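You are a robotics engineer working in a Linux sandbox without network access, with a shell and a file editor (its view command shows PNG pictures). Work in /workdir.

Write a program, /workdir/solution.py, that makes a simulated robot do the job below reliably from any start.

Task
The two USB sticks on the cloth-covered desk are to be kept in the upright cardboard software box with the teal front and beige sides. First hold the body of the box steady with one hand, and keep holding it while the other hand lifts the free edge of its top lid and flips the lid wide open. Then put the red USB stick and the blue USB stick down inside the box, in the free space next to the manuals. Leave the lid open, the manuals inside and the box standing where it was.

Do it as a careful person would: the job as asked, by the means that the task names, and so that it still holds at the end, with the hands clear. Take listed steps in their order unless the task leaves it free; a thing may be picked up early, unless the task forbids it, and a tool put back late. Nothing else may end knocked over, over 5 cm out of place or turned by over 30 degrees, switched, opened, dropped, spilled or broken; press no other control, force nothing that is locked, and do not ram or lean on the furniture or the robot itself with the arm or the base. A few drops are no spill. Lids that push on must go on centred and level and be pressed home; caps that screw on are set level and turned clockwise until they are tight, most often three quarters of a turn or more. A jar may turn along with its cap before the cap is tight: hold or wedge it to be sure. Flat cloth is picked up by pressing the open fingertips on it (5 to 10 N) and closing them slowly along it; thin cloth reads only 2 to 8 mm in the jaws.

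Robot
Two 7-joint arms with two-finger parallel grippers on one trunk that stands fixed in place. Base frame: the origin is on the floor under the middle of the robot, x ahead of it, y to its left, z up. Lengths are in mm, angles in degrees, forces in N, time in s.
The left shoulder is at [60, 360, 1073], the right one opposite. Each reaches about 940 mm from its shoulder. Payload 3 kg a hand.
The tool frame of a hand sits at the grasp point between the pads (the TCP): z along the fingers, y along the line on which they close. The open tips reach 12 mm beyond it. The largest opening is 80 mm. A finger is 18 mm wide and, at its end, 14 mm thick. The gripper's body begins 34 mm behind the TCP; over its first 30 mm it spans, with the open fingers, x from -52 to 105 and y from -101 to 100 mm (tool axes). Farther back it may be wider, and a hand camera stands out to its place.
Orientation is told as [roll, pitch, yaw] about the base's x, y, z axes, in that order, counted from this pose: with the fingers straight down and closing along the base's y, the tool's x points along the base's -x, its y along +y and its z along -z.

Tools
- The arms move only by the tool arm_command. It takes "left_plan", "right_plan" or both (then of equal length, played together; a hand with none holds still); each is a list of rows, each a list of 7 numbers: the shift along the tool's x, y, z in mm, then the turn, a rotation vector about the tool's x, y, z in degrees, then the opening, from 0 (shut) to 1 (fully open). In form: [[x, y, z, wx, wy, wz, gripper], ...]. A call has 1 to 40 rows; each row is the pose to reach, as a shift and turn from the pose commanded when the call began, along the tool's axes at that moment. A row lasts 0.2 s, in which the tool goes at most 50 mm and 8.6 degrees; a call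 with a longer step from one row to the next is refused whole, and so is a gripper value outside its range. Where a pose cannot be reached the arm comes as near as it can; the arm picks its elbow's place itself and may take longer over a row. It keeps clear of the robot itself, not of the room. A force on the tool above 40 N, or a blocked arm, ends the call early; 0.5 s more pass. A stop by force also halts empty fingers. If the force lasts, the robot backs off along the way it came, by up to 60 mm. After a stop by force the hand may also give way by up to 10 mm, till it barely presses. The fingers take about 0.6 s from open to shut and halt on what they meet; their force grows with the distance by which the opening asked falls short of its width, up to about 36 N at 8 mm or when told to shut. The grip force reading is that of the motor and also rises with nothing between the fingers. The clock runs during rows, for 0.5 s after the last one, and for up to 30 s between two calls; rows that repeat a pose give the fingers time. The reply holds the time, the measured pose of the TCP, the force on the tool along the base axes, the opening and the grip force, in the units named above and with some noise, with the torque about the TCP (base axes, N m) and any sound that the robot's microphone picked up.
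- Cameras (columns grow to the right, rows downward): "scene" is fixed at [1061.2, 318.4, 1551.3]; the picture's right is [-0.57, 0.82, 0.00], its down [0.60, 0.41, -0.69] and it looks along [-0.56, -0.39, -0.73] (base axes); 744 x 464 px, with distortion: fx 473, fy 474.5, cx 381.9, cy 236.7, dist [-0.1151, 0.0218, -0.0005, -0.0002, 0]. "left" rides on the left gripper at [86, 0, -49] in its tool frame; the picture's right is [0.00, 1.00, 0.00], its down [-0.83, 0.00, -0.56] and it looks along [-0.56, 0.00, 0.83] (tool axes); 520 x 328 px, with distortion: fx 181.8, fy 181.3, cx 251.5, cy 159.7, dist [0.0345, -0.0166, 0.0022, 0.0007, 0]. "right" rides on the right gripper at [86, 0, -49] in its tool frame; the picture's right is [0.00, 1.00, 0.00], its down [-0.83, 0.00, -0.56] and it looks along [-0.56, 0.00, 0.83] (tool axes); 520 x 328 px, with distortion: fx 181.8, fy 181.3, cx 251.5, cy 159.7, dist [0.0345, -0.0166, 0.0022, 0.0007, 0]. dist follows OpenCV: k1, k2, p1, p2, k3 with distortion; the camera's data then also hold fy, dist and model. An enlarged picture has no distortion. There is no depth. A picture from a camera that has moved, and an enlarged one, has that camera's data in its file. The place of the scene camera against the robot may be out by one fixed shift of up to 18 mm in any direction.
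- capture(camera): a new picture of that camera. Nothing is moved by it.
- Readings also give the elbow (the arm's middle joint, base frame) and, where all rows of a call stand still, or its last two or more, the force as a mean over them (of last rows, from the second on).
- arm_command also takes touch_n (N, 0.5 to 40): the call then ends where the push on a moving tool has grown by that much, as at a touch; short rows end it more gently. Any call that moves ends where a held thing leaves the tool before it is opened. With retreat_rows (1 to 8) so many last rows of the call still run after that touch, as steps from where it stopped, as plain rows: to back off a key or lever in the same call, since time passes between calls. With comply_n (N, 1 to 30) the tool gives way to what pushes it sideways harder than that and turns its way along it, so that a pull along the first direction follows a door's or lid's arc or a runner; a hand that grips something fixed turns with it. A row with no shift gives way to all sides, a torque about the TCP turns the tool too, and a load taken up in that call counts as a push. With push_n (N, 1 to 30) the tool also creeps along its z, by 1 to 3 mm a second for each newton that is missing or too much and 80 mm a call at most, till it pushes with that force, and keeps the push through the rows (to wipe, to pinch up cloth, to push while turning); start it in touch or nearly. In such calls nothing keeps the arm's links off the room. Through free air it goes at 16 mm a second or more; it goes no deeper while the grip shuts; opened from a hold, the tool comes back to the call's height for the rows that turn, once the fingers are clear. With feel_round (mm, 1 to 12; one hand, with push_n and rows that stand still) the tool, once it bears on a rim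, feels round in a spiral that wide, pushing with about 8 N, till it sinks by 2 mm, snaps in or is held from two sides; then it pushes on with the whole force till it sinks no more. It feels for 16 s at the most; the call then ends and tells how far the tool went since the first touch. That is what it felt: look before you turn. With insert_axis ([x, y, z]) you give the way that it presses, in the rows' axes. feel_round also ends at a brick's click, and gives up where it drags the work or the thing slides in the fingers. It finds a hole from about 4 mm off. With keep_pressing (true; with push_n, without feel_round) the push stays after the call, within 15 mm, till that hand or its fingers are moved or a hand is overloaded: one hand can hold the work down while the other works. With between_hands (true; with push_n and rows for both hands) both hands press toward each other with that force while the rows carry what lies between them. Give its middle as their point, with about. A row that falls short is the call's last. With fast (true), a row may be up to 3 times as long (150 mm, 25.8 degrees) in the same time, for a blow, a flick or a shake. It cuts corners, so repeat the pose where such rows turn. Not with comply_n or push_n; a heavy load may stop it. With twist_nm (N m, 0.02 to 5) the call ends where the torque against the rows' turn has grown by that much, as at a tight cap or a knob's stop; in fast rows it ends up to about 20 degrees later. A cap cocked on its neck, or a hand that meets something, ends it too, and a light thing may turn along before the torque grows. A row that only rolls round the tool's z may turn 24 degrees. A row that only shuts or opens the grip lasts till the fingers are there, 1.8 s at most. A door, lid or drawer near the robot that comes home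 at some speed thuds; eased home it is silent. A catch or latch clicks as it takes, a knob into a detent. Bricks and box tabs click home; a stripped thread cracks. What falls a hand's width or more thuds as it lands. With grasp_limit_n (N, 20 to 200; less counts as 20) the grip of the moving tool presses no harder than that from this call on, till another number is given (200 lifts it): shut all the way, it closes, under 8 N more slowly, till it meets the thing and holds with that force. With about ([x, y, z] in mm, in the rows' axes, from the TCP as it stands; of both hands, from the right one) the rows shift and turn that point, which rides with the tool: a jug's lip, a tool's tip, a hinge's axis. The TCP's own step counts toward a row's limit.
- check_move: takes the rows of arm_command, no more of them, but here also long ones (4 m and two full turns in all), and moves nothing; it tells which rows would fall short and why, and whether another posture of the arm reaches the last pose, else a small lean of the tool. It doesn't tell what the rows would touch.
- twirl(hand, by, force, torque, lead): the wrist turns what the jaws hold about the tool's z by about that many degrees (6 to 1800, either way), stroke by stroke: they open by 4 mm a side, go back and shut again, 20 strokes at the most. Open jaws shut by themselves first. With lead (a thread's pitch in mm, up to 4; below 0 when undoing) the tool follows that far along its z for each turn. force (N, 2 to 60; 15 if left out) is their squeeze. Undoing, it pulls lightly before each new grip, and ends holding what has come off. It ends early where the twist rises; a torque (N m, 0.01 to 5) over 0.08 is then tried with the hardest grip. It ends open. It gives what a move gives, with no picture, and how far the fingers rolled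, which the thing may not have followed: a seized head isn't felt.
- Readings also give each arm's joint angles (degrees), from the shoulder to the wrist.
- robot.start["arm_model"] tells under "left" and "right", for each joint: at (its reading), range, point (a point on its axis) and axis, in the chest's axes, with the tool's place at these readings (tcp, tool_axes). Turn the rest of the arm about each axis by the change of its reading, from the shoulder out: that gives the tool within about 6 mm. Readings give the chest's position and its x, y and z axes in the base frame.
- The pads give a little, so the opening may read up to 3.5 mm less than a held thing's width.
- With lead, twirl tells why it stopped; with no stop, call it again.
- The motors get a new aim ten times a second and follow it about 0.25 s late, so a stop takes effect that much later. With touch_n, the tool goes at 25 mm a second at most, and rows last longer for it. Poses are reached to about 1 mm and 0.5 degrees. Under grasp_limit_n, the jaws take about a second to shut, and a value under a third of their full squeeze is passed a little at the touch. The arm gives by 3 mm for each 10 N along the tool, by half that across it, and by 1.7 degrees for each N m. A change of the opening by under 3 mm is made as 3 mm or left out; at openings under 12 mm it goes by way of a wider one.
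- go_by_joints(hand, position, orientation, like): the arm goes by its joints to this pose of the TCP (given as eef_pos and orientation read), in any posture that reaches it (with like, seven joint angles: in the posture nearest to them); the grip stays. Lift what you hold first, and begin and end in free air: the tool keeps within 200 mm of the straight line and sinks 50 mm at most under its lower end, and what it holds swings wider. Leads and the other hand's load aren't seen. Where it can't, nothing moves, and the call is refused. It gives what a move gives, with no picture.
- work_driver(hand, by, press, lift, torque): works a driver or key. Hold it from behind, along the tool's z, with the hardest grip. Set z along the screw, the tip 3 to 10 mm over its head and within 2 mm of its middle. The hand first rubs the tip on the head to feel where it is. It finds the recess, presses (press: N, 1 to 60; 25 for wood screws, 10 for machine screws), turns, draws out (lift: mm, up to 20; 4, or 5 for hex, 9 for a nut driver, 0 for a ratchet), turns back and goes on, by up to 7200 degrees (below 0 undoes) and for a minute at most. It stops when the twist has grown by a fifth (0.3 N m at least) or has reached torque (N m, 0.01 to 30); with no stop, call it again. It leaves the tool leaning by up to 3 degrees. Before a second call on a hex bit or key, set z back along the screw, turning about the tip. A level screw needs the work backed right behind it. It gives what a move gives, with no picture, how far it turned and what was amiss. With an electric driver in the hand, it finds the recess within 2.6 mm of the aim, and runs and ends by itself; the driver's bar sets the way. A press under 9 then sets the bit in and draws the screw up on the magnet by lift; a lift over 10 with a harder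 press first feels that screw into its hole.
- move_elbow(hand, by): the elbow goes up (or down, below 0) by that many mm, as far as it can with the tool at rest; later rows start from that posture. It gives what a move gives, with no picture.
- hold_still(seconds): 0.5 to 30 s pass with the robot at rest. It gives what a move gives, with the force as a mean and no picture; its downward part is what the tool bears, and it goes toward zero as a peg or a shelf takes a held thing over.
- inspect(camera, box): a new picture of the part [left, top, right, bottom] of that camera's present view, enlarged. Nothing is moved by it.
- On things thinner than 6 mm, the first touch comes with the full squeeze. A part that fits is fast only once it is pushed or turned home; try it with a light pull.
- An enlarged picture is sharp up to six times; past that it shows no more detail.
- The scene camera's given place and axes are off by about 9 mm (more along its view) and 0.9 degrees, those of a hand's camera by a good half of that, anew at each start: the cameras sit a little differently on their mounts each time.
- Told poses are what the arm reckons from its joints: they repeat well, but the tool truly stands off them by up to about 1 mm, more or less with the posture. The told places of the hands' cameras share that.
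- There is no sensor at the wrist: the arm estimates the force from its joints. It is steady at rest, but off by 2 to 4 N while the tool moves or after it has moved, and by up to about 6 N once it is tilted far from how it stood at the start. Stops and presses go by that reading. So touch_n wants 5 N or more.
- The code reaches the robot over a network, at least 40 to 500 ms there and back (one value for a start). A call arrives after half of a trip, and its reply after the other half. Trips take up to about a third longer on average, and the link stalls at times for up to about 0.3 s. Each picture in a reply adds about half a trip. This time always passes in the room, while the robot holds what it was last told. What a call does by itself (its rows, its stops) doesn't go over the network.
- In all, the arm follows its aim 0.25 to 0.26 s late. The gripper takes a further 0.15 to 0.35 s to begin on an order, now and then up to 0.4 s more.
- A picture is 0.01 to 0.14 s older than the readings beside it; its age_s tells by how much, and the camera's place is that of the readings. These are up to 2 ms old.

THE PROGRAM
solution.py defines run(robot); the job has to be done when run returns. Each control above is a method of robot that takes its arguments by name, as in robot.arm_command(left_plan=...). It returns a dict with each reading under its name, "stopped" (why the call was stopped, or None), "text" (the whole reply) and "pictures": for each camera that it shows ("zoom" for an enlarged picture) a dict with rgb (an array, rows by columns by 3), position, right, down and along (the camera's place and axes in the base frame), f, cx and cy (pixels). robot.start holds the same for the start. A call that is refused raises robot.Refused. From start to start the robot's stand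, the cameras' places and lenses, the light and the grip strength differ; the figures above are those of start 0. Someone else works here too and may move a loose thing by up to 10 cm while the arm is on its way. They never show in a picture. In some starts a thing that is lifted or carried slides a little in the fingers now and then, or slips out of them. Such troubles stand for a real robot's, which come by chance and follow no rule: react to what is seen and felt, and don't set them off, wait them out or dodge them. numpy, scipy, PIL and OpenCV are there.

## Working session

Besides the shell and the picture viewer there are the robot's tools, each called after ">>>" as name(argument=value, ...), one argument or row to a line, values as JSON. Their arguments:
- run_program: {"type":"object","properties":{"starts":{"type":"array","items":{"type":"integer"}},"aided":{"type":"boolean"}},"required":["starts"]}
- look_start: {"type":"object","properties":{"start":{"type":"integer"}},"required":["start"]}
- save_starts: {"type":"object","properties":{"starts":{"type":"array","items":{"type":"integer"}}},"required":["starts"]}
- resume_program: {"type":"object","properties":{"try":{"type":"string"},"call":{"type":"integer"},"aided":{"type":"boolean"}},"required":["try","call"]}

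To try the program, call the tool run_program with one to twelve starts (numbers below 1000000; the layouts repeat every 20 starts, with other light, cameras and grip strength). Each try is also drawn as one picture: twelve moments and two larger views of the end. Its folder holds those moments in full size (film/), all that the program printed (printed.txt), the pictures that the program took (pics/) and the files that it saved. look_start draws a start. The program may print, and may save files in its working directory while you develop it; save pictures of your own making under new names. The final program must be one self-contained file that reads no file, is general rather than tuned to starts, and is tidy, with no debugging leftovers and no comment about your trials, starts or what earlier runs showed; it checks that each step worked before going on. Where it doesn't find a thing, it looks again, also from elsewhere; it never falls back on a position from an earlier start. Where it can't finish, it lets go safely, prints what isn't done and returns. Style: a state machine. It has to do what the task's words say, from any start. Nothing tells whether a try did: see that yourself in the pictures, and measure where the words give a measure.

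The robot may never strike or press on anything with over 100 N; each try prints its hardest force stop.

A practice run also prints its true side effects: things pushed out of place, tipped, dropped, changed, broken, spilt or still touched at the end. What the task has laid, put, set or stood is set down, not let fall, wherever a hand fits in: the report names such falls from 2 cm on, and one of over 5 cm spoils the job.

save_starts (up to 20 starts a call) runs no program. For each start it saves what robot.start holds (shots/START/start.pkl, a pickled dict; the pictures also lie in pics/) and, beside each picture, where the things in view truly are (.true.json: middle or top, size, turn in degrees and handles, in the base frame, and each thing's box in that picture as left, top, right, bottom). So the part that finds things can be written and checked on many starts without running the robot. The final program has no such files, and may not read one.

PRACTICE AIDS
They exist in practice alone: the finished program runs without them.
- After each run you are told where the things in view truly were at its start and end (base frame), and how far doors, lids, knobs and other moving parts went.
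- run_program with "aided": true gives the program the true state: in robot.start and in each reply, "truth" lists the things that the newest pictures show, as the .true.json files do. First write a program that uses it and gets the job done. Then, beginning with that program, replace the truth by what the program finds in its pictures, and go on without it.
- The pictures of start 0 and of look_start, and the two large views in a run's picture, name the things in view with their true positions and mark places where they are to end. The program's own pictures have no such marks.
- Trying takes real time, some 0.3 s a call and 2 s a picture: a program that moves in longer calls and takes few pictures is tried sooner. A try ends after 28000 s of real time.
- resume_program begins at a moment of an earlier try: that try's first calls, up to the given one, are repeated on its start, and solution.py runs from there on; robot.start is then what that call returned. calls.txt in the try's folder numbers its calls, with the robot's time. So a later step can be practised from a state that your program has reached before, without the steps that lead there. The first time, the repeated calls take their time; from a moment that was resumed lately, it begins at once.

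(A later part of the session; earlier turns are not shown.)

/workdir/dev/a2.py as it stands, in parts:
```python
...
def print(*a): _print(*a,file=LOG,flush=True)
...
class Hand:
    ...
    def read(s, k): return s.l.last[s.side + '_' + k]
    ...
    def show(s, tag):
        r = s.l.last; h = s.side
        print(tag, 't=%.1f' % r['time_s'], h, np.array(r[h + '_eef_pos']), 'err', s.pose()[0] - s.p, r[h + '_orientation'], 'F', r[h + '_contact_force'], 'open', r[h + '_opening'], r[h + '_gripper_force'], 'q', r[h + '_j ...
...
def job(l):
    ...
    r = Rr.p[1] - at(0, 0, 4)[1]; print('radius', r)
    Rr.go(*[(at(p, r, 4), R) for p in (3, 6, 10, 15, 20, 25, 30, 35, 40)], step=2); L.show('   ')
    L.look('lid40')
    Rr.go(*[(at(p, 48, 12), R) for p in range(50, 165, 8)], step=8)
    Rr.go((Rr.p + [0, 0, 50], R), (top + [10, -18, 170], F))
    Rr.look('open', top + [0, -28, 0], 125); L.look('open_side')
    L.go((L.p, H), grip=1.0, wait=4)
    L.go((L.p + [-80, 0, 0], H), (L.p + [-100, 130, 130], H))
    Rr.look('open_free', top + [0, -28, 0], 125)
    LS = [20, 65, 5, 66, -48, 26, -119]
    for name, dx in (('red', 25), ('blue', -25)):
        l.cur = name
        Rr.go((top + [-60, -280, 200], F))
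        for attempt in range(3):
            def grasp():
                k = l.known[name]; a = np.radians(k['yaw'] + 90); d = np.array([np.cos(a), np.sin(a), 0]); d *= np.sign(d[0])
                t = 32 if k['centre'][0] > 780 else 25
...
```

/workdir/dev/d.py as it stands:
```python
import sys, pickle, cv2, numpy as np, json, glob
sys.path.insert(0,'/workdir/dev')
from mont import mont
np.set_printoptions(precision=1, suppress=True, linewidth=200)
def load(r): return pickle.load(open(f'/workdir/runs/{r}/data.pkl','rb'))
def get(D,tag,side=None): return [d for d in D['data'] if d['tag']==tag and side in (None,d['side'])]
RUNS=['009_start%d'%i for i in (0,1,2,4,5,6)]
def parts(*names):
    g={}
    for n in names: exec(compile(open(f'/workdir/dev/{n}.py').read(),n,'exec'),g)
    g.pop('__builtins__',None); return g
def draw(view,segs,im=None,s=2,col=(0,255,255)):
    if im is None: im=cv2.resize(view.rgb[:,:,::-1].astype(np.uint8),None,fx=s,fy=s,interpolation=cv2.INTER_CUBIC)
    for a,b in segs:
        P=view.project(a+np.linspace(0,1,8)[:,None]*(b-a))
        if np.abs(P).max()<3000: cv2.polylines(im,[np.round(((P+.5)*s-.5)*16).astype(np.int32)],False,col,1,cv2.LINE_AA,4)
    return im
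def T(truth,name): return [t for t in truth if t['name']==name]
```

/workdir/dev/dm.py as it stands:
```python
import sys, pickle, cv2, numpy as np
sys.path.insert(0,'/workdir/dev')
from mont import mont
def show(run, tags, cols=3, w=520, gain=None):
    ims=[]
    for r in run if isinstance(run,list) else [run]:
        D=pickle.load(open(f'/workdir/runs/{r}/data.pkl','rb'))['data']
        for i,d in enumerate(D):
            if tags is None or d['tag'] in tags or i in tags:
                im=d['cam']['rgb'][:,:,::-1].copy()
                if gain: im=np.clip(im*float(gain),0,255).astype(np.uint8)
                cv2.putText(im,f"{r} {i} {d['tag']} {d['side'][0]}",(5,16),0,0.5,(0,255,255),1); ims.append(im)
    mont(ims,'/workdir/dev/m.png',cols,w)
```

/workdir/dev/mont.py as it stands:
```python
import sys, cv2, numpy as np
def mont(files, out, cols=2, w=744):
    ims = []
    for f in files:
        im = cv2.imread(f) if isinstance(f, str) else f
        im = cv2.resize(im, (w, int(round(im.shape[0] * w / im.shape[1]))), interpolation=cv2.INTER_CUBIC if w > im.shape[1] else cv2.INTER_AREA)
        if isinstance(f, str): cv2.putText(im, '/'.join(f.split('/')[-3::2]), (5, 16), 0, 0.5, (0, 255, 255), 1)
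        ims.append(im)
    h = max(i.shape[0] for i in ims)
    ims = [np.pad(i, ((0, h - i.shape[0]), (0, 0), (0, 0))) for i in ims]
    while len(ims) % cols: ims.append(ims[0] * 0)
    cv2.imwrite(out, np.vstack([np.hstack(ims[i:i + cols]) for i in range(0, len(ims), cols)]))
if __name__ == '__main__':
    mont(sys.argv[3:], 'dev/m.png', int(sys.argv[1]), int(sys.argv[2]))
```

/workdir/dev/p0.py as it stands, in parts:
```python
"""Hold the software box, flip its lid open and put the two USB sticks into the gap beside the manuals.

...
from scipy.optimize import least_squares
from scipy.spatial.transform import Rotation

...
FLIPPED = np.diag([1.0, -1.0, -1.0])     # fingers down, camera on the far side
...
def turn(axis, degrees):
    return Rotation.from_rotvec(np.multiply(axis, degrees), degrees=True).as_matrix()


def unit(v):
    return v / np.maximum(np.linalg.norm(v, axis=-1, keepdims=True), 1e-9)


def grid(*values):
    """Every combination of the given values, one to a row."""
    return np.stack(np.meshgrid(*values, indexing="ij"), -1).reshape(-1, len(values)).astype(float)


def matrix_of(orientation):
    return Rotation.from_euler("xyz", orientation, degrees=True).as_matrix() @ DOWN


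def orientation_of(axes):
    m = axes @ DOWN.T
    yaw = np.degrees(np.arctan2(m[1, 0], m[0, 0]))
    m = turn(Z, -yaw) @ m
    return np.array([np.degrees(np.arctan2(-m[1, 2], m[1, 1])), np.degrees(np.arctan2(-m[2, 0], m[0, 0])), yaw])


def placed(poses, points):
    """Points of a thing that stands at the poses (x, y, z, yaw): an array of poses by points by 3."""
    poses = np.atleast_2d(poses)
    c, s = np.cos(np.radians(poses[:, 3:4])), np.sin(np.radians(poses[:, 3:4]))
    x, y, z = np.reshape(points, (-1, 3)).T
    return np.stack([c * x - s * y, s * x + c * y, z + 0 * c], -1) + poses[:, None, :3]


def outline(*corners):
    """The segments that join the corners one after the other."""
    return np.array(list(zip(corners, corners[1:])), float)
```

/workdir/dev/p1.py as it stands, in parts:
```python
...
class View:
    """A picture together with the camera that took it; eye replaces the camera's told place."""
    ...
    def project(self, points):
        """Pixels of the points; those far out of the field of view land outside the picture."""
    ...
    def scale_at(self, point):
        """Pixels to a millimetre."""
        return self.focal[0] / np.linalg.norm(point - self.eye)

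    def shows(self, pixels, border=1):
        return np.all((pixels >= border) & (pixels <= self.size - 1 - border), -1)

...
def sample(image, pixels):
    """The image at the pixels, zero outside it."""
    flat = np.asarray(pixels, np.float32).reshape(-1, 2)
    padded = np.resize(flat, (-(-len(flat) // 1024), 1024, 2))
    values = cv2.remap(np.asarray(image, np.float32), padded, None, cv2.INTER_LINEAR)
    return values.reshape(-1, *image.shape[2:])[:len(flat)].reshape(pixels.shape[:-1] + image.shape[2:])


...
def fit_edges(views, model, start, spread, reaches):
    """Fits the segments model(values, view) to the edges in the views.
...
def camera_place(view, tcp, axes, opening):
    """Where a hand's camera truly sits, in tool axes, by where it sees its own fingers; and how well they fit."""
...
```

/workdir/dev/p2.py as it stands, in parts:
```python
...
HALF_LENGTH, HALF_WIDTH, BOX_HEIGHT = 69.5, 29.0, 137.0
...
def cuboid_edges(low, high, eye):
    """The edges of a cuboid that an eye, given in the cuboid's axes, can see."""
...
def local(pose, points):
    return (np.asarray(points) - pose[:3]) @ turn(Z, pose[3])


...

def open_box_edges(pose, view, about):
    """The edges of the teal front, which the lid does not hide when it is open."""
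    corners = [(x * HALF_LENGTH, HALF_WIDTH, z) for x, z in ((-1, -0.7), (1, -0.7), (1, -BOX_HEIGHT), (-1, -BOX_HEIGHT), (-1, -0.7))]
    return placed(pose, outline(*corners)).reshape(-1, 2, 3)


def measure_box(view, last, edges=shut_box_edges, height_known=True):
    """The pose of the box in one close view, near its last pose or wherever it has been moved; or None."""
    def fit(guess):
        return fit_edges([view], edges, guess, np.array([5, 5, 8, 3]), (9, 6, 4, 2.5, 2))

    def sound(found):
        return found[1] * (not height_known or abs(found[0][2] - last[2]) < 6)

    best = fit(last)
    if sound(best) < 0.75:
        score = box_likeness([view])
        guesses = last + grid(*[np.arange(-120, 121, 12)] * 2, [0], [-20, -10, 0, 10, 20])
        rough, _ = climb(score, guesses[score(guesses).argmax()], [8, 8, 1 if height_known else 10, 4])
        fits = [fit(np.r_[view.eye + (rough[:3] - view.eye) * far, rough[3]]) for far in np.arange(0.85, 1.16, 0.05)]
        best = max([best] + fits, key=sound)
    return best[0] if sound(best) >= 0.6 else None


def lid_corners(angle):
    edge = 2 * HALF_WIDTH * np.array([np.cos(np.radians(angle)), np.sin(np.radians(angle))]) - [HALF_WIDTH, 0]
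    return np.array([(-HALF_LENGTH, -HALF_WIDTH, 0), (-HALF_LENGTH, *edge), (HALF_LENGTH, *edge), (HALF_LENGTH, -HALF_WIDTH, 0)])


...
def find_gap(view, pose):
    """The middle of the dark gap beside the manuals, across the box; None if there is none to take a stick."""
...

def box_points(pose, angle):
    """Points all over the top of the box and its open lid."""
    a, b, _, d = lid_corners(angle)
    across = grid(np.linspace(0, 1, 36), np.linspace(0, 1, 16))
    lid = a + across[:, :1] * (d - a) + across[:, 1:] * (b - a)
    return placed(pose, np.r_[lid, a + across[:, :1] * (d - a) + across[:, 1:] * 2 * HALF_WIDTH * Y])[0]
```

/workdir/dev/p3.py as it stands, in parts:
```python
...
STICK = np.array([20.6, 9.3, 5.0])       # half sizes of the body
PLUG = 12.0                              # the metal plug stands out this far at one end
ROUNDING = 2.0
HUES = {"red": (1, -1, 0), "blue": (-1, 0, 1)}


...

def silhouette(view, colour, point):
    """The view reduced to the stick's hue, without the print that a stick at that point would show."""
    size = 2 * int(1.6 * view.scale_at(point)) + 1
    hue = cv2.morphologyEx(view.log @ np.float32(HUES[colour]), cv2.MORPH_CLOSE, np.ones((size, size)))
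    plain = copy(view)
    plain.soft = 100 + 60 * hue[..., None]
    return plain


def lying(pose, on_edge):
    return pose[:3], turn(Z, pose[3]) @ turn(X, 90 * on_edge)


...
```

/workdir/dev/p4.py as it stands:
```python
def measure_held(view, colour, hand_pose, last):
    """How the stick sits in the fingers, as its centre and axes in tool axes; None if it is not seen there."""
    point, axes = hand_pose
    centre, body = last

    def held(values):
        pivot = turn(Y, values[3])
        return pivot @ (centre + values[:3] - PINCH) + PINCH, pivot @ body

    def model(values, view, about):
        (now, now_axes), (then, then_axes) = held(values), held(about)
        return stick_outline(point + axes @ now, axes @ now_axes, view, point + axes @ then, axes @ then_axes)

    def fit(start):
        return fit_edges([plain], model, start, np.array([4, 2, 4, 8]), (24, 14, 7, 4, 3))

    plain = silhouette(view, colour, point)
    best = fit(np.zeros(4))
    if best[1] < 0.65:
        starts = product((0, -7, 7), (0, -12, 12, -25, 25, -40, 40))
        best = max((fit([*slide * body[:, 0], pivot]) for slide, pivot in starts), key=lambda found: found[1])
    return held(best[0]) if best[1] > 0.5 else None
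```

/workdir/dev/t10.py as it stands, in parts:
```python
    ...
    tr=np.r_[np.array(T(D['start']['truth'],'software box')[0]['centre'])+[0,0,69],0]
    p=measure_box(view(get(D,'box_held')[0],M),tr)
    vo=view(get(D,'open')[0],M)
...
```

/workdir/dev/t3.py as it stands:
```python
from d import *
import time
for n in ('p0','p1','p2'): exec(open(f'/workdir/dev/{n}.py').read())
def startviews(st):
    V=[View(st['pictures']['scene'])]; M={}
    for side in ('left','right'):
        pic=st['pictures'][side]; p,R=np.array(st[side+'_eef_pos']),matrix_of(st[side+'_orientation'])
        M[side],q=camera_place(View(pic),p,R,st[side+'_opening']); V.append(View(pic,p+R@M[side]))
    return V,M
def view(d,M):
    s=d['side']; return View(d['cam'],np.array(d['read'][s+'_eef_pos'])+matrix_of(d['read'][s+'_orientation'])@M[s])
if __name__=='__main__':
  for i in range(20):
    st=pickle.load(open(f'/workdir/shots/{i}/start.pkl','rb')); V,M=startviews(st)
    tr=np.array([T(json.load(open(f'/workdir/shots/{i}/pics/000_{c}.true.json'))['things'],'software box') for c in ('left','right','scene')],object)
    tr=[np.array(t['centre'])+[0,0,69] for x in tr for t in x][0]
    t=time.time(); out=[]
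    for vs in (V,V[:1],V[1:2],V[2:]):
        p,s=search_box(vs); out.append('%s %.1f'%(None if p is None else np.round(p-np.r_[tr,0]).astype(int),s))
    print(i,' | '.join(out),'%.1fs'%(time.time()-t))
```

```bash
cd /workdir/dev; python - <<'E'
s=open('p3.py').read()
a=s.index('def silhouette'); b=s.index('def lying')
s=s[:a]+'''def silhouette(view, colour, point):
    """The view reduced to the stick's hue, without the print that a stick at that point would show."""
    brush = np.ones((2 * int(1.6 * view.scale_at(point)) + 1,) * 2)
    pure, bright = (cv2.morphologyEx(image @ np.float32(HUES[colour]), cv2.MORPH_CLOSE, brush) for image in (view.log, view.soft))
    plain = copy(view)
    plain.soft = 100 + np.dstack([60 * np.clip(pure, -0.2, 0.8), 1.5 * bright])
    return plain


'''+s[b:]
s=s.replace("ROUNDING = 2.0\n","ROUNDING = 2.0\nPINCH = np.array([0.0, 0.0, 7.0])        # where the pads press on it, in tool axes\n")
open('p3.py','w').write(s)
E
cat >> p4.py <<'E'
# ---------------------------------------------------------------- obstacles

def raised_points(views, rows, ground):
    """Points of whatever stands on the ground, by how details shift between views; only the upper rows are used."""
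    levels = ground + np.r_[-40, -20, -10, np.arange(-4, 64, 4), np.arange(64, 140, 8)]
    details = [view.soft / (cv2.GaussianBlur(view.soft, (0, 0), 6).mean(-1, keepdims=True) + 25) for view in views]
    details = [detail - cv2.GaussianBlur(detail, (0, 0), 3) for detail in details]
    pixels = grid(np.arange(rows), np.arange(60, views[0].size[0] - 60))[:, ::-1].reshape(rows, -1, 2)
    clouds = []
    for view, detail in zip(views, details):
        rays, own = view.ray(pixels), sample(detail, pixels)
        fall = rays / np.minimum(rays[..., 2:], -0.1)
        costs = np.zeros((len(levels), *pixels.shape[:2]))
        for cost, level in zip(costs, levels):
            for other, image in zip(views, details):
                if other is not view:
                    seen = other.project(view.eye + fall * (level - view.eye[2]))
                    cost += cv2.GaussianBlur(np.abs(sample(image, seen) - own).mean(-1), (0, 0), 1.5) / (len(views) - 1)
                    cost += 9 * ~(other.shows(seen, 3) & (seen[..., 1] < rows))
        least, height = costs.min(0), levels[costs.argmin(0)]
        flat = costs[levels <= ground + 4].min(0)
        rival = np.where(np.abs(levels[:, None, None] - height) > 16, costs, 9).min(0)
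        texture = cv2.GaussianBlur(np.abs(own).mean(-1), (0, 0), 1)
        sure = (least < 0.6 * np.minimum(np.minimum(flat, rival), texture)) & (flat - least > 0.008)
        sure &= (costs[levels == ground][0] < 4) & (height >= ground + 12) & (height < levels[-1])
        clouds.append((view.eye + fall * (height[..., None] - view.eye[2]))[sure])
    confirmed = [cloud[KDTree(np.vstack(clouds[:i] + clouds[i + 1:])).query(cloud)[0] < 5] for i, cloud in enumerate(clouds)]
    return np.unique(np.round(np.vstack(confirmed) / 3), axis=0) * 3


def hand_parts(opening):
    """The hand as cuboids in tool axes, each by two opposite corners."""
    finger = np.array([[(-9.5, 0, -5), (9.5, 14, 12)], [(-10.5, 0, -13), (10.5, 20, -5)], [(-10.5, 0, -34), (10.5, 26, -13)]])
    body = [[(-21, -102, -110), (21, 102, -34)], [(-30, -50, -110), (30, 50, -55)], [(-53, -18, -82), (-21, 18, -42)],
            [(21, -8, -98), (90, 8, -62)], [(74, -18, -84), (112, 18, -46)], [(-60, -102, -240), (60, 102, -108)]]
    finger = finger + Y * opening / 2
    return np.concatenate([finger, finger * [1, -1, 1], body])


def headroom(obstacles, pose, opening, margin):
    """How far the hand can sink from the pose until it comes within the margin of an obstacle; below 0 if it is too low."""
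    point, axes = pose
    parts = hand_parts(opening)
    up = np.where(np.abs(axes[2]) < 1e-6, 1e-6, axes[2])
    middle = (parts.mean(1)[:, None] - (obstacles - point) @ axes) / up
    half = (np.ptp(parts, axis=1)[:, None] / 2 + margin) / np.abs(up)
    enter, leave = (middle - half).max(-1), (middle + half).min(-1)
    return enter[enter < leave].min(initial=1000)


E
cat > p5.py <<'E'
# ---------------------------------------------------------------- the robot

class Trouble(Exception):
    """A step did not go as planned."""


def require(condition, otherwise):
    if not condition:
        raise Trouble(otherwise)


def angle_between(axes, other):
    return np.degrees(Rotation.from_matrix(axes.T @ other).magnitude())


class Arm:
    """The kinematics of one arm."""

    LINK_RADIUS = 72
    SEEDS = [(15, 50, 10, 80, forearm, 40, wrist) for forearm in (-50, 55) for wrist in (-130, -40, 50)] + [(78, 79, -78, 98, 12, 68, 95)]

    def __init__(self, start, side):
        model = start["arm_model"][side]
        chest, origin = np.transpose(start["chest axes"]), np.array(start["chest position"])
        self.rest, (self.low, self.high) = np.array(model["at"]), np.transpose(model["range"])
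        self.pivots, self.hinges = model["point"] @ chest.T + origin, unit(model["axis"] @ chest.T)
        self.tcp, self.tool = chest @ model["tcp"] + origin, chest @ np.transpose(model["tool_axes"])

    def forward(self, joints):
        """The tool's pose, and a point and the direction of each joint's axis."""
        steps = Rotation.from_rotvec(self.hinges * (joints - self.rest)[:, None], degrees=True).as_matrix()
        axes, shift, pivots, hinges = np.eye(3), np.zeros(3), [], []
        for pivot, hinge, step in zip(self.pivots, self.hinges, steps):
            pivots.append(axes @ pivot + shift)
            hinges.append(axes @ hinge)
            shift, axes = shift + axes @ (pivot - step @ pivot), axes @ step
        return axes @ self.tcp + shift, axes @ self.tool, np.array(pivots), np.array(hinges)

    def inverse(self, pose, seed, centring=20):
        """Joints near the seed that reach the pose, drawn away from their limits; or None."""
        joints = np.array(seed, float)
        for count in range(70):
            point, axes, pivots, hinges = self.forward(joints)
            error = np.r_[pose[0] - point, 300 * Rotation.from_matrix(pose[1] @ axes.T).as_rotvec()]
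            pull = centring * (count < 35)
            if np.linalg.norm(error) < 0.5 and not pull:
                return joints
            jacobian = np.vstack([np.cross(hinges, point - pivots).T, 300 * hinges.T])
            damped = jacobian.T @ np.linalg.inv(jacobian @ jacobian.T + 25 * np.eye(6))
            outward = ((2 * joints - self.low - self.high) / (self.high - self.low)) ** 5
            step = np.degrees(damped @ error) - pull * (np.eye(7) - damped @ jacobian) @ outward
            joints = np.clip(joints + step * 15 / max(np.abs(step).max(), 15), self.low + 5, self.high - 5)
        return None

    def clears(self, joints, obstacles, ground):
        """Whether forearm and wrist stay off the obstacles and the ground under them."""
        elbow, wrist, flange = self.forward(joints)[2][[3, 4, 6]]
        spine = np.r_[np.linspace(elbow, wrist, 9), [flange]]
        gaps = spine[:, None] - obstacles
        gaps[..., 2] = np.maximum(gaps[..., 2], 0)
        return min(np.linalg.norm(gaps, axis=-1).min(initial=1000), spine[:, 2].min() - ground) > self.LINK_RADIUS

    def posture(self, poses, seeds, obstacles, ground):
        """Joints for the first pose from which the arm can go on through the others; or None."""
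        if any(np.linalg.norm(point - 207 * axes[:, 2] - self.pivots[0]) > 810 for point, axes in poses):
            return None
        for seed in seeds:
            path = [self.inverse(poses[-1], seed)]
            for pose in poses[-2::-1]:
                if path[-1] is not None:
                    path.append(self.inverse(pose, path[-1], centring=0))
            if path[-1] is not None and all(self.clears(joints, obstacles, ground) for joints in path):
                return path[-1]
        return None


class Link:
    """Calls to the robot, and the newest readings."""

    def __init__(self, robot):
        self.robot, self.readings = robot, robot.start

    def call(self, name, **arguments):
        try:
            reply = getattr(self.robot, name)(**arguments)
        except self.robot.Refused as refusal:
            raise Trouble(f"{name} was refused: {refusal}") from refusal
        if "left_eef_pos" in reply:
            self.readings = reply
        return reply

    def capture(self, camera):
        return self.call("capture", camera=camera)["pictures"][camera]


class Hand:
    """One arm with its gripper and its camera."""

    def __init__(self, link, side):
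        self.link, self.side, self.arm = link, side, Arm(link.robot.start, side)
        self.asked_opening = self.opening
        self.camera = None               # a view in tool axes

    point = property(lambda self: np.array(self.link.readings[f"{self.side}_eef_pos"]))
    axes = property(lambda self: matrix_of(self.link.readings[f"{self.side}_orientation"]))
    pose = property(lambda self: (self.point, self.axes))
    opening = property(lambda self: self.link.readings[f"{self.side}_opening"])
    joints = property(lambda self: np.array(self.link.readings[f"{self.side}_joint angles"]))

    def calibrate(self, picture):
        """Settles where the camera sits on the hand; tells whether it saw the fingers well."""
        view = View(picture)
        place, share = camera_place(view, *self.pose, self.opening)
        view.eye = place if share > 0.5 else (view.eye - self.point) @ self.axes
        view.axes = self.axes.T @ view.axes
        self.camera = view
        return share > 0.5

    def look(self, target=None, span=None):
        """A new view: all of it, or a part round the target that is about span wide there."""
        if target is None:
            picture = self.link.capture(self.side)
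        else:
            target, size = (target - self.point) @ self.axes, self.camera.size
            half = size / 2 * np.clip(span * self.camera.scale_at(target) / size[0], 0.17, 1)
            middle = np.clip(self.camera.project(target), half, size - half)
            box = np.round(np.r_[middle - half, middle + half]).astype(int).tolist()
            picture = self.link.call("inspect", camera=self.side, box=box)["pictures"]["zoom"]
        return View(picture, self.point + self.axes @ self.camera.eye)

    def send(self, path, **options):
        point, axes = self.pose
        rows = [[*(p - point) @ axes, *Rotation.from_matrix(axes.T @ a).as_rotvec(degrees=True), min(self.asked_opening / 80, 1)]
                for p, a in path]
        return self.link.call("arm_command", **{f"{self.side}_plan": np.array(rows).tolist()}, **options)

    def move(self, *poses, step=40, **options):
        """Goes straight through the poses; gives why it was stopped, or None."""
        path = [self.pose]
        for point, axes in poses:
            start, start_axes = path[-1]
            spin = Rotation.from_matrix(start_axes.T @ axes).as_rotvec(degrees=True)
            count = int(max(np.linalg.norm(point - start) / step, np.linalg.norm(spin) / 7.5)) + 1
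            path += [(start + (point - start) * k, start_axes @ turn(spin, k)) for k in np.arange(1, count + 1) / count]
        for first in range(1, len(path), 40):
            stopped = self.send(path[first:first + 40], **options)["stopped"]
            if stopped:
                return stopped
        return None

    def confirm(self, pose, stopped):
        require(not stopped, stopped)
        there = np.linalg.norm(self.point - pose[0]) < 5 and angle_between(self.axes, pose[1]) < 3
        require(there, f"the {self.side} hand fell short of its aim")

    def go(self, *poses, **options):
        self.confirm(poses[-1], self.move(*poses, **options))

    def rise_to(self, height):
        if self.point[2] < height - 5:
            self.go((np.r_[self.point[:2], height], self.axes), step=25)

    def swing(self, pose, joints):
        """Goes to the pose by the joints, in the posture nearest to the given one."""
        require(joints is not None, f"the {self.side} hand cannot reach its aim")
        reply = self.link.call("go_by_joints", hand=self.side, position=pose[0].tolist(),
                               orientation=orientation_of(pose[1]).tolist(), like=joints.tolist())
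        self.confirm(pose, reply["stopped"])

    def grip(self, opening, **options):
        """Moves only the fingers; gives the reply."""
        self.asked_opening = opening
        return self.send([self.pose] * 8, **options)


E
cat > p6.py <<'E'
# ---------------------------------------------------------------- ways to take a stick and to put it in

def leaning(tilt, heading=0.0):
    """Tool axes with the fingers down and tilted toward the heading, and the camera on that side."""
    return turn(Z, heading) @ turn(Y, -tilt) @ FLIPPED


def raised(pose, height):
    return pose[0] + height * Z, pose[1]


def at_level(pose, level):
    return np.r_[pose[0][:2], level], pose[1]


@dataclass(frozen=True)
class Stick:
    """A stick that lies somewhere."""
    pose: np.ndarray
    on_edge: bool

    @property
    def half_sizes(self):
        return STICK[[0, 2, 1]] if self.on_edge else STICK

    @property
    def ground(self):
        return self.pose[2] - self.half_sizes[2]

    def covers(self, points):
        return np.all(np.abs(local(self.pose, points)) < self.half_sizes + [PLUG + 6, 6, 12], 1)

    def top_points(self):
        length, width, height = self.half_sizes
        return placed(self.pose, grid(np.linspace(-1, 1, 15) * (length + PLUG), [-width, 0, width], [height]))[0]


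@dataclass(frozen=True)
class Grasp:
    """A way to take a stick, tilted so that it will point into the gap."""
    side: str
    quarter: int                         # the heading, in quarter turns from the stick's; odd: by its ends
    tilt: float
    skew: float
    roll: float

    @property
    def by_ends(self):
        return self.quarter % 2 == 1

    def width(self, stick):
        return 2 * STICK[0] + PLUG if self.by_ends else 2 * stick.half_sizes[1]

    def opening(self, stick):
        return 80 if self.by_ends else self.width(stick) + 17

    def heading(self, stick):
        return stick.pose[3] + 90 * self.quarter

    def pose(self, stick):
        """The hand's pose when its fingertips touch the ground beside the stick."""
        axes = turn(Z, self.heading(stick) + self.skew) @ turn(X, self.roll) @ leaning(self.tilt)
        tips = grid([-9, 9], np.array([-1, 1]) * (self.opening(stick) / 2 + 12), [12]) @ axes.T
        behind = (2 if self.by_ends else 10) * np.sign(self.tilt) * turn(Z, self.heading(stick)) @ X
        return np.r_[stick.pose[:2] - behind[:2], stick.ground - tips[:, 2].min()], axes

    def held(self, stick):
        """The stick's centre and axes in tool axes, once the pads have drawn it straight."""
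        axes = leaning(self.tilt, self.heading(stick))
        centre, body = lying(stick.pose, stick.on_edge)
        return (centre - self.pose(stick)[0]) @ axes, axes.T @ body


def grasps(stick, nearer_side):
    """All grasps, each with the margin that it must keep from other things; the best first."""
    choices = []
    for side, quarter, tilt, skew, roll, margin in product(
            ("left", "right"), range(4), (28, 35, 20, 42, 48, 12, -20), (0, 8, -8, 16, -16), (0, 10, -10), (10, 6, 3)):
        grasp = Grasp(side, quarter, tilt, skew, roll)
        if not grasp.by_ends or (tilt > 25 and abs(skew) < 10 and not roll):
            cost = (abs(abs(tilt) - 29) / 8 + abs(skew) / 10 + abs(roll) / 4 + 18 / margin + 2 * (tilt < 0) + 3 * grasp.by_ends
                    + 4 * (side != nearer_side) - np.cos(np.radians(grasp.heading(stick))))
            choices.append((cost, grasp, margin))
    return [choice[1:] for choice in sorted(choices, key=lambda choice: choice[0])]


@dataclass(frozen=True)
class Insertion:
    """A way to lower a held stick into the gap, with its broad face along the gap."""
    along: float                         # where along the gap
    face: float
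    spin: float
    lean: float

    def pose(self, box, gap, held):
        """The hand's pose when the stick's lower end is level with the rim."""
        centre, body = held
        stick_axes = turn(Z, box[3]) @ turn(X, self.lean) @ turn(Y, self.spin) @ turn(X, self.face)
        lower_end = -stick_axes @ (STICK * np.round(stick_axes[2]))
        axes = stick_axes @ body.T
        return placed(box, [self.along, gap, 0])[0, 0] - lower_end - axes @ centre, axes


def insertion_depth(obstacles, pose, openings):
    return min(18, *(headroom(obstacles, pose, opening, 3) for opening in openings))


def insertions(box, gap, held, obstacles, openings, along):
    """The insertions that get the stick below the rim, the best first."""
    choices = []
    for values in product((along, -along), (90, -90), (90, -90, 0, 180), (0, 10, -10)):
        insertion = Insertion(*values)
        pose = insertion.pose(box, gap, held)
        depth = insertion_depth(obstacles, pose, openings)
        if depth > -4 and pose[1][2, 2] < 0.1:
            toward_front = pose[1][:, 2] @ turn(Z, box[3]) @ Y
            choices.append((abs(insertion.lean) + 4 * (insertion.along != along) + 3 * toward_front - depth, insertion))
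    return [choice[1] for choice in sorted(choices, key=lambda choice: choice[0])]


E
python - <<'E'
s=open('/workdir/dev/p0.py').read()
s=s.replace("from scipy.spatial.transform","from scipy.spatial import KDTree\nfrom scipy.spatial.transform")
open('/workdir/dev/p0.py','w').write(s)
s=open('/workdir/dev/p2.py').read()
a=s.index('def box_points')
s=s[:a]+'''def box_points(pose, angle, gap):
    """Points all over the rim of the open box, the manuals and the lid."""
    length = np.linspace(-HALF_LENGTH, HALF_LENGTH, 29)
    rim = np.r_[grid(length, [-HALF_WIDTH, HALF_WIDTH], [0]), grid(length[[0, -1]], np.linspace(-HALF_WIDTH, HALF_WIDTH, 13), [0])]
    manuals = grid(length, np.linspace(2 * gap + HALF_WIDTH, HALF_WIDTH, 8), [-6])
    lid = np.concatenate([np.linspace(*lid_corners(angle)[:2] * [0, 1, 1], 13) + x * X for x in length])
    return placed(pose, np.r_[rim, manuals, lid])[0]


'''
a=s.index('def open_box_edges'); b=s.index('def measure_box')
s=s[:a]+'''def open_box_edges(pose, view, about):
    edges = cuboid_edges([-HALF_LENGTH, -HALF_WIDTH, -BOX_HEIGHT], [HALF_LENGTH, HALF_WIDTH, -0.7], local(about, view.eye))
    return placed(pose, edges).reshape(-1, 2, 3)


'''+s[b:]
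open('/workdir/dev/p2.py','w').write(s)
E
cat > t15.py <<'E'
from t3 import *
for r in RUNS:
    D=load(r); V,M=startviews(D['start']); out=[]
    for tag in ('box_held','open','open_free','red_check_full','blue_check_full'):
        d=get(D,tag)[0]; tr=np.r_[np.array(T(d['truth'],'software box')[0]['centre'])+[0,0,69],0]; v=view(d,M)
        p=measure_box(v,tr+[2,-2,0,1],shut_box_edges if tag=='box_held' else open_box_edges)
        out.append(str(None if p is None else (p-tr,round(fit_edges([v],open_box_edges,p,np.array([5,5,8,3]),(2,))[1],2),find_gap(v,p))).replace('array','').replace('np.float64',''))
    print(r[-1],' | '.join(out))
E
python t15.py
```

```text
0 (([-1. , -1.2, -1.8, -0.6]), np.float32(0.95), None) | (([-2.3, -2.7, -5.3, -0.7]), np.float32(0.78), (-17.0)) | None | None | None
1 (([-1.5, -1.1, -0.8,  0.4]), np.float32(0.94), None) | (([-2.8, -3. , -3.5,  0.4]), np.float32(0.89), (-16.75)) | (([-2.9, -2. , -5.2,  0.1]), np.float32(0.83), (-17.75)) | None | None
2 (([-1.3, -1.1, -0.3,  0.2]), np.float32(0.92), None) | (([-3.1, -2.8, -3.8,  0.2]), np.float32(0.83), (-17.25)) | (([-2.9, -1.5, -4.3, -0.4]), np.float32(0.86), (-17.75)) | None | None
4 (([-1.2, -0. , -0.6, -0.3]), np.float32(0.8), None) | (([-3.7, -1.3, -4. , -0.2]), np.float32(0.86), (-17.0)) | (([-3.3,  0.1, -4.7, -0.7]), np.float32(0.81), (-18.0)) | None | None
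5 (([-0.4, -2.2, -1.5,  0.1]), np.float32(0.96), None) | (([-1.9, -2.6, -5.1, -0. ]), np.float32(0.79), (-17.25)) | None | None | None
6 (([-1.5,  0.7, -1.7,  0.2]), np.float32(0.97), None) | (([-3. , -0.2, -4.9,  0.2]), np.float32(0.8), (-17.0)) | None | None | None
```

```bash
cd /workdir/dev; python - <<'E'
s=open('/workdir/dev/p2.py').read()
a=s.index('def open_box_edges'); b=s.index('def measure_box')
s=s[:a]+'''def open_box_edges(pose, view, about):
    """From above, the inner side of the rim stands out most; from the side, the outline."""
    eye = local(about, view.eye)
    if eye[2] > 100:
        edges = outline(*np.array([(-1, -1, 0), (1, -1, 0), (1, 1, 0), (-1, 1, 0), (-1, -1, 0)]) * [HALF_LENGTH - 1.2, HALF_WIDTH - 1.2, 0])
    else:
        edges = cuboid_edges([-HALF_LENGTH, -HALF_WIDTH, -BOX_HEIGHT], [HALF_LENGTH, HALF_WIDTH, -0.7], eye)
    return placed(pose, edges).reshape(-1, 2, 3)


'''+s[b:]
s=s.replace("np.array([5, 5, 8, 3]), (9,","np.array([5, 5, 1 if height_known else 8, 3]), (9,")
open('/workdir/dev/p2.py','w').write(s)
E
python t15.py;  python -c "
from dm import *
show(['009_start0','009_start5'],['open_free','red_check_full','red_check','blue_check'],4,420,2.0)"
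```

```text
0 (([-1. , -1.2, -1.7, -0.6]), np.float32(0.74), None) | (([-0.6, -1.9, -2.3, -0.6]), np.float32(1.0), (-17.75)) | (([-1.1, -2. , -2.2, -0.7]), np.float32(1.0), (-17.75)) | (([-0.7, -1.8, -1.3, -0.8]), np.float32(1.0), (-17.5)) | (([-0.1, -2.1, -1.3, -0.9]), np.float32(1.0), (-17.5))
1 (([-1.5, -1.1, -0.8,  0.4]), np.float32(0.71), None) | (([-1.2, -2.4, -0.5,  0.2]), np.float32(0.93), (-17.5)) | (([-1.2, -1.9, -1.5,  0.3]), np.float32(0.96), (-17.75)) | (([-0.6, -0.4, -0.3,  0.1]), np.float32(1.0), (-17.75)) | (([-0.5,  0.1, -0.5,  0.1]), np.float32(1.0), (-17.75))
2 (([-1.3, -1.1, -0.3,  0.2]), np.float32(0.62), None) | (([-1.5, -2.2, -0.9, -0. ]), np.float32(1.0), (-17.5)) | (([-1.2, -1.7, -0.7,  0.1]), np.float32(1.0), (-17.75)) | (([-1.1, -1.4, -0.3, -0.1]), np.float32(1.0), (-17.75)) | (([-0.2, -1.1,  0. , -0.1]), np.float32(1.0), (-17.75))
4 (([-1.2, -0. , -0.5, -0.3]), np.float32(0.74), None) | (([-2.1, -0.5, -1. , -0.2]), np.float32(0.89), (-18.0)) | (([-1.5,  0. , -0.7, -0.5]), np.float32(1.0), (-17.75)) | (([-2. , -0.1, -1.2, -0.7]), np.float32(1.0), (-18.0)) | (([-1.7,  0.2, -0.8, -0.7]), np.float32(1.0), (-18.0))
5 (([-0.4, -2.2, -1.5,  0.1]), np.float32(0.52), None) | (([-0.2, -2.3, -1.5, -0. ]), np.float32(0.75), (-17.5)) | (([-0.3, -2.5, -2.7, -0.1]), np.float32(1.0), (-18.0)) | (([ 0.6, -1.7, -1.3, -0.2]), np.float32(1.0), (-18.25)) | (([-0.3, -1.7, -1. , -0.3]), np.float32(1.0), (-18.0))
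6 (([-1.5,  0.7, -1.7,  0.2]), np.float32(0.7), None) | (([-1.3,  0.4, -1.9,  0.2]), np.float32(1.0), (-17.5)) | (([-1.4,  0.2, -2.5,  0.2]), np.float32(1.0), (-17.75)) | None | (([-0.9,  0.5, -0.1, -0.1]), np.float32(1.0), (-17.75))
```

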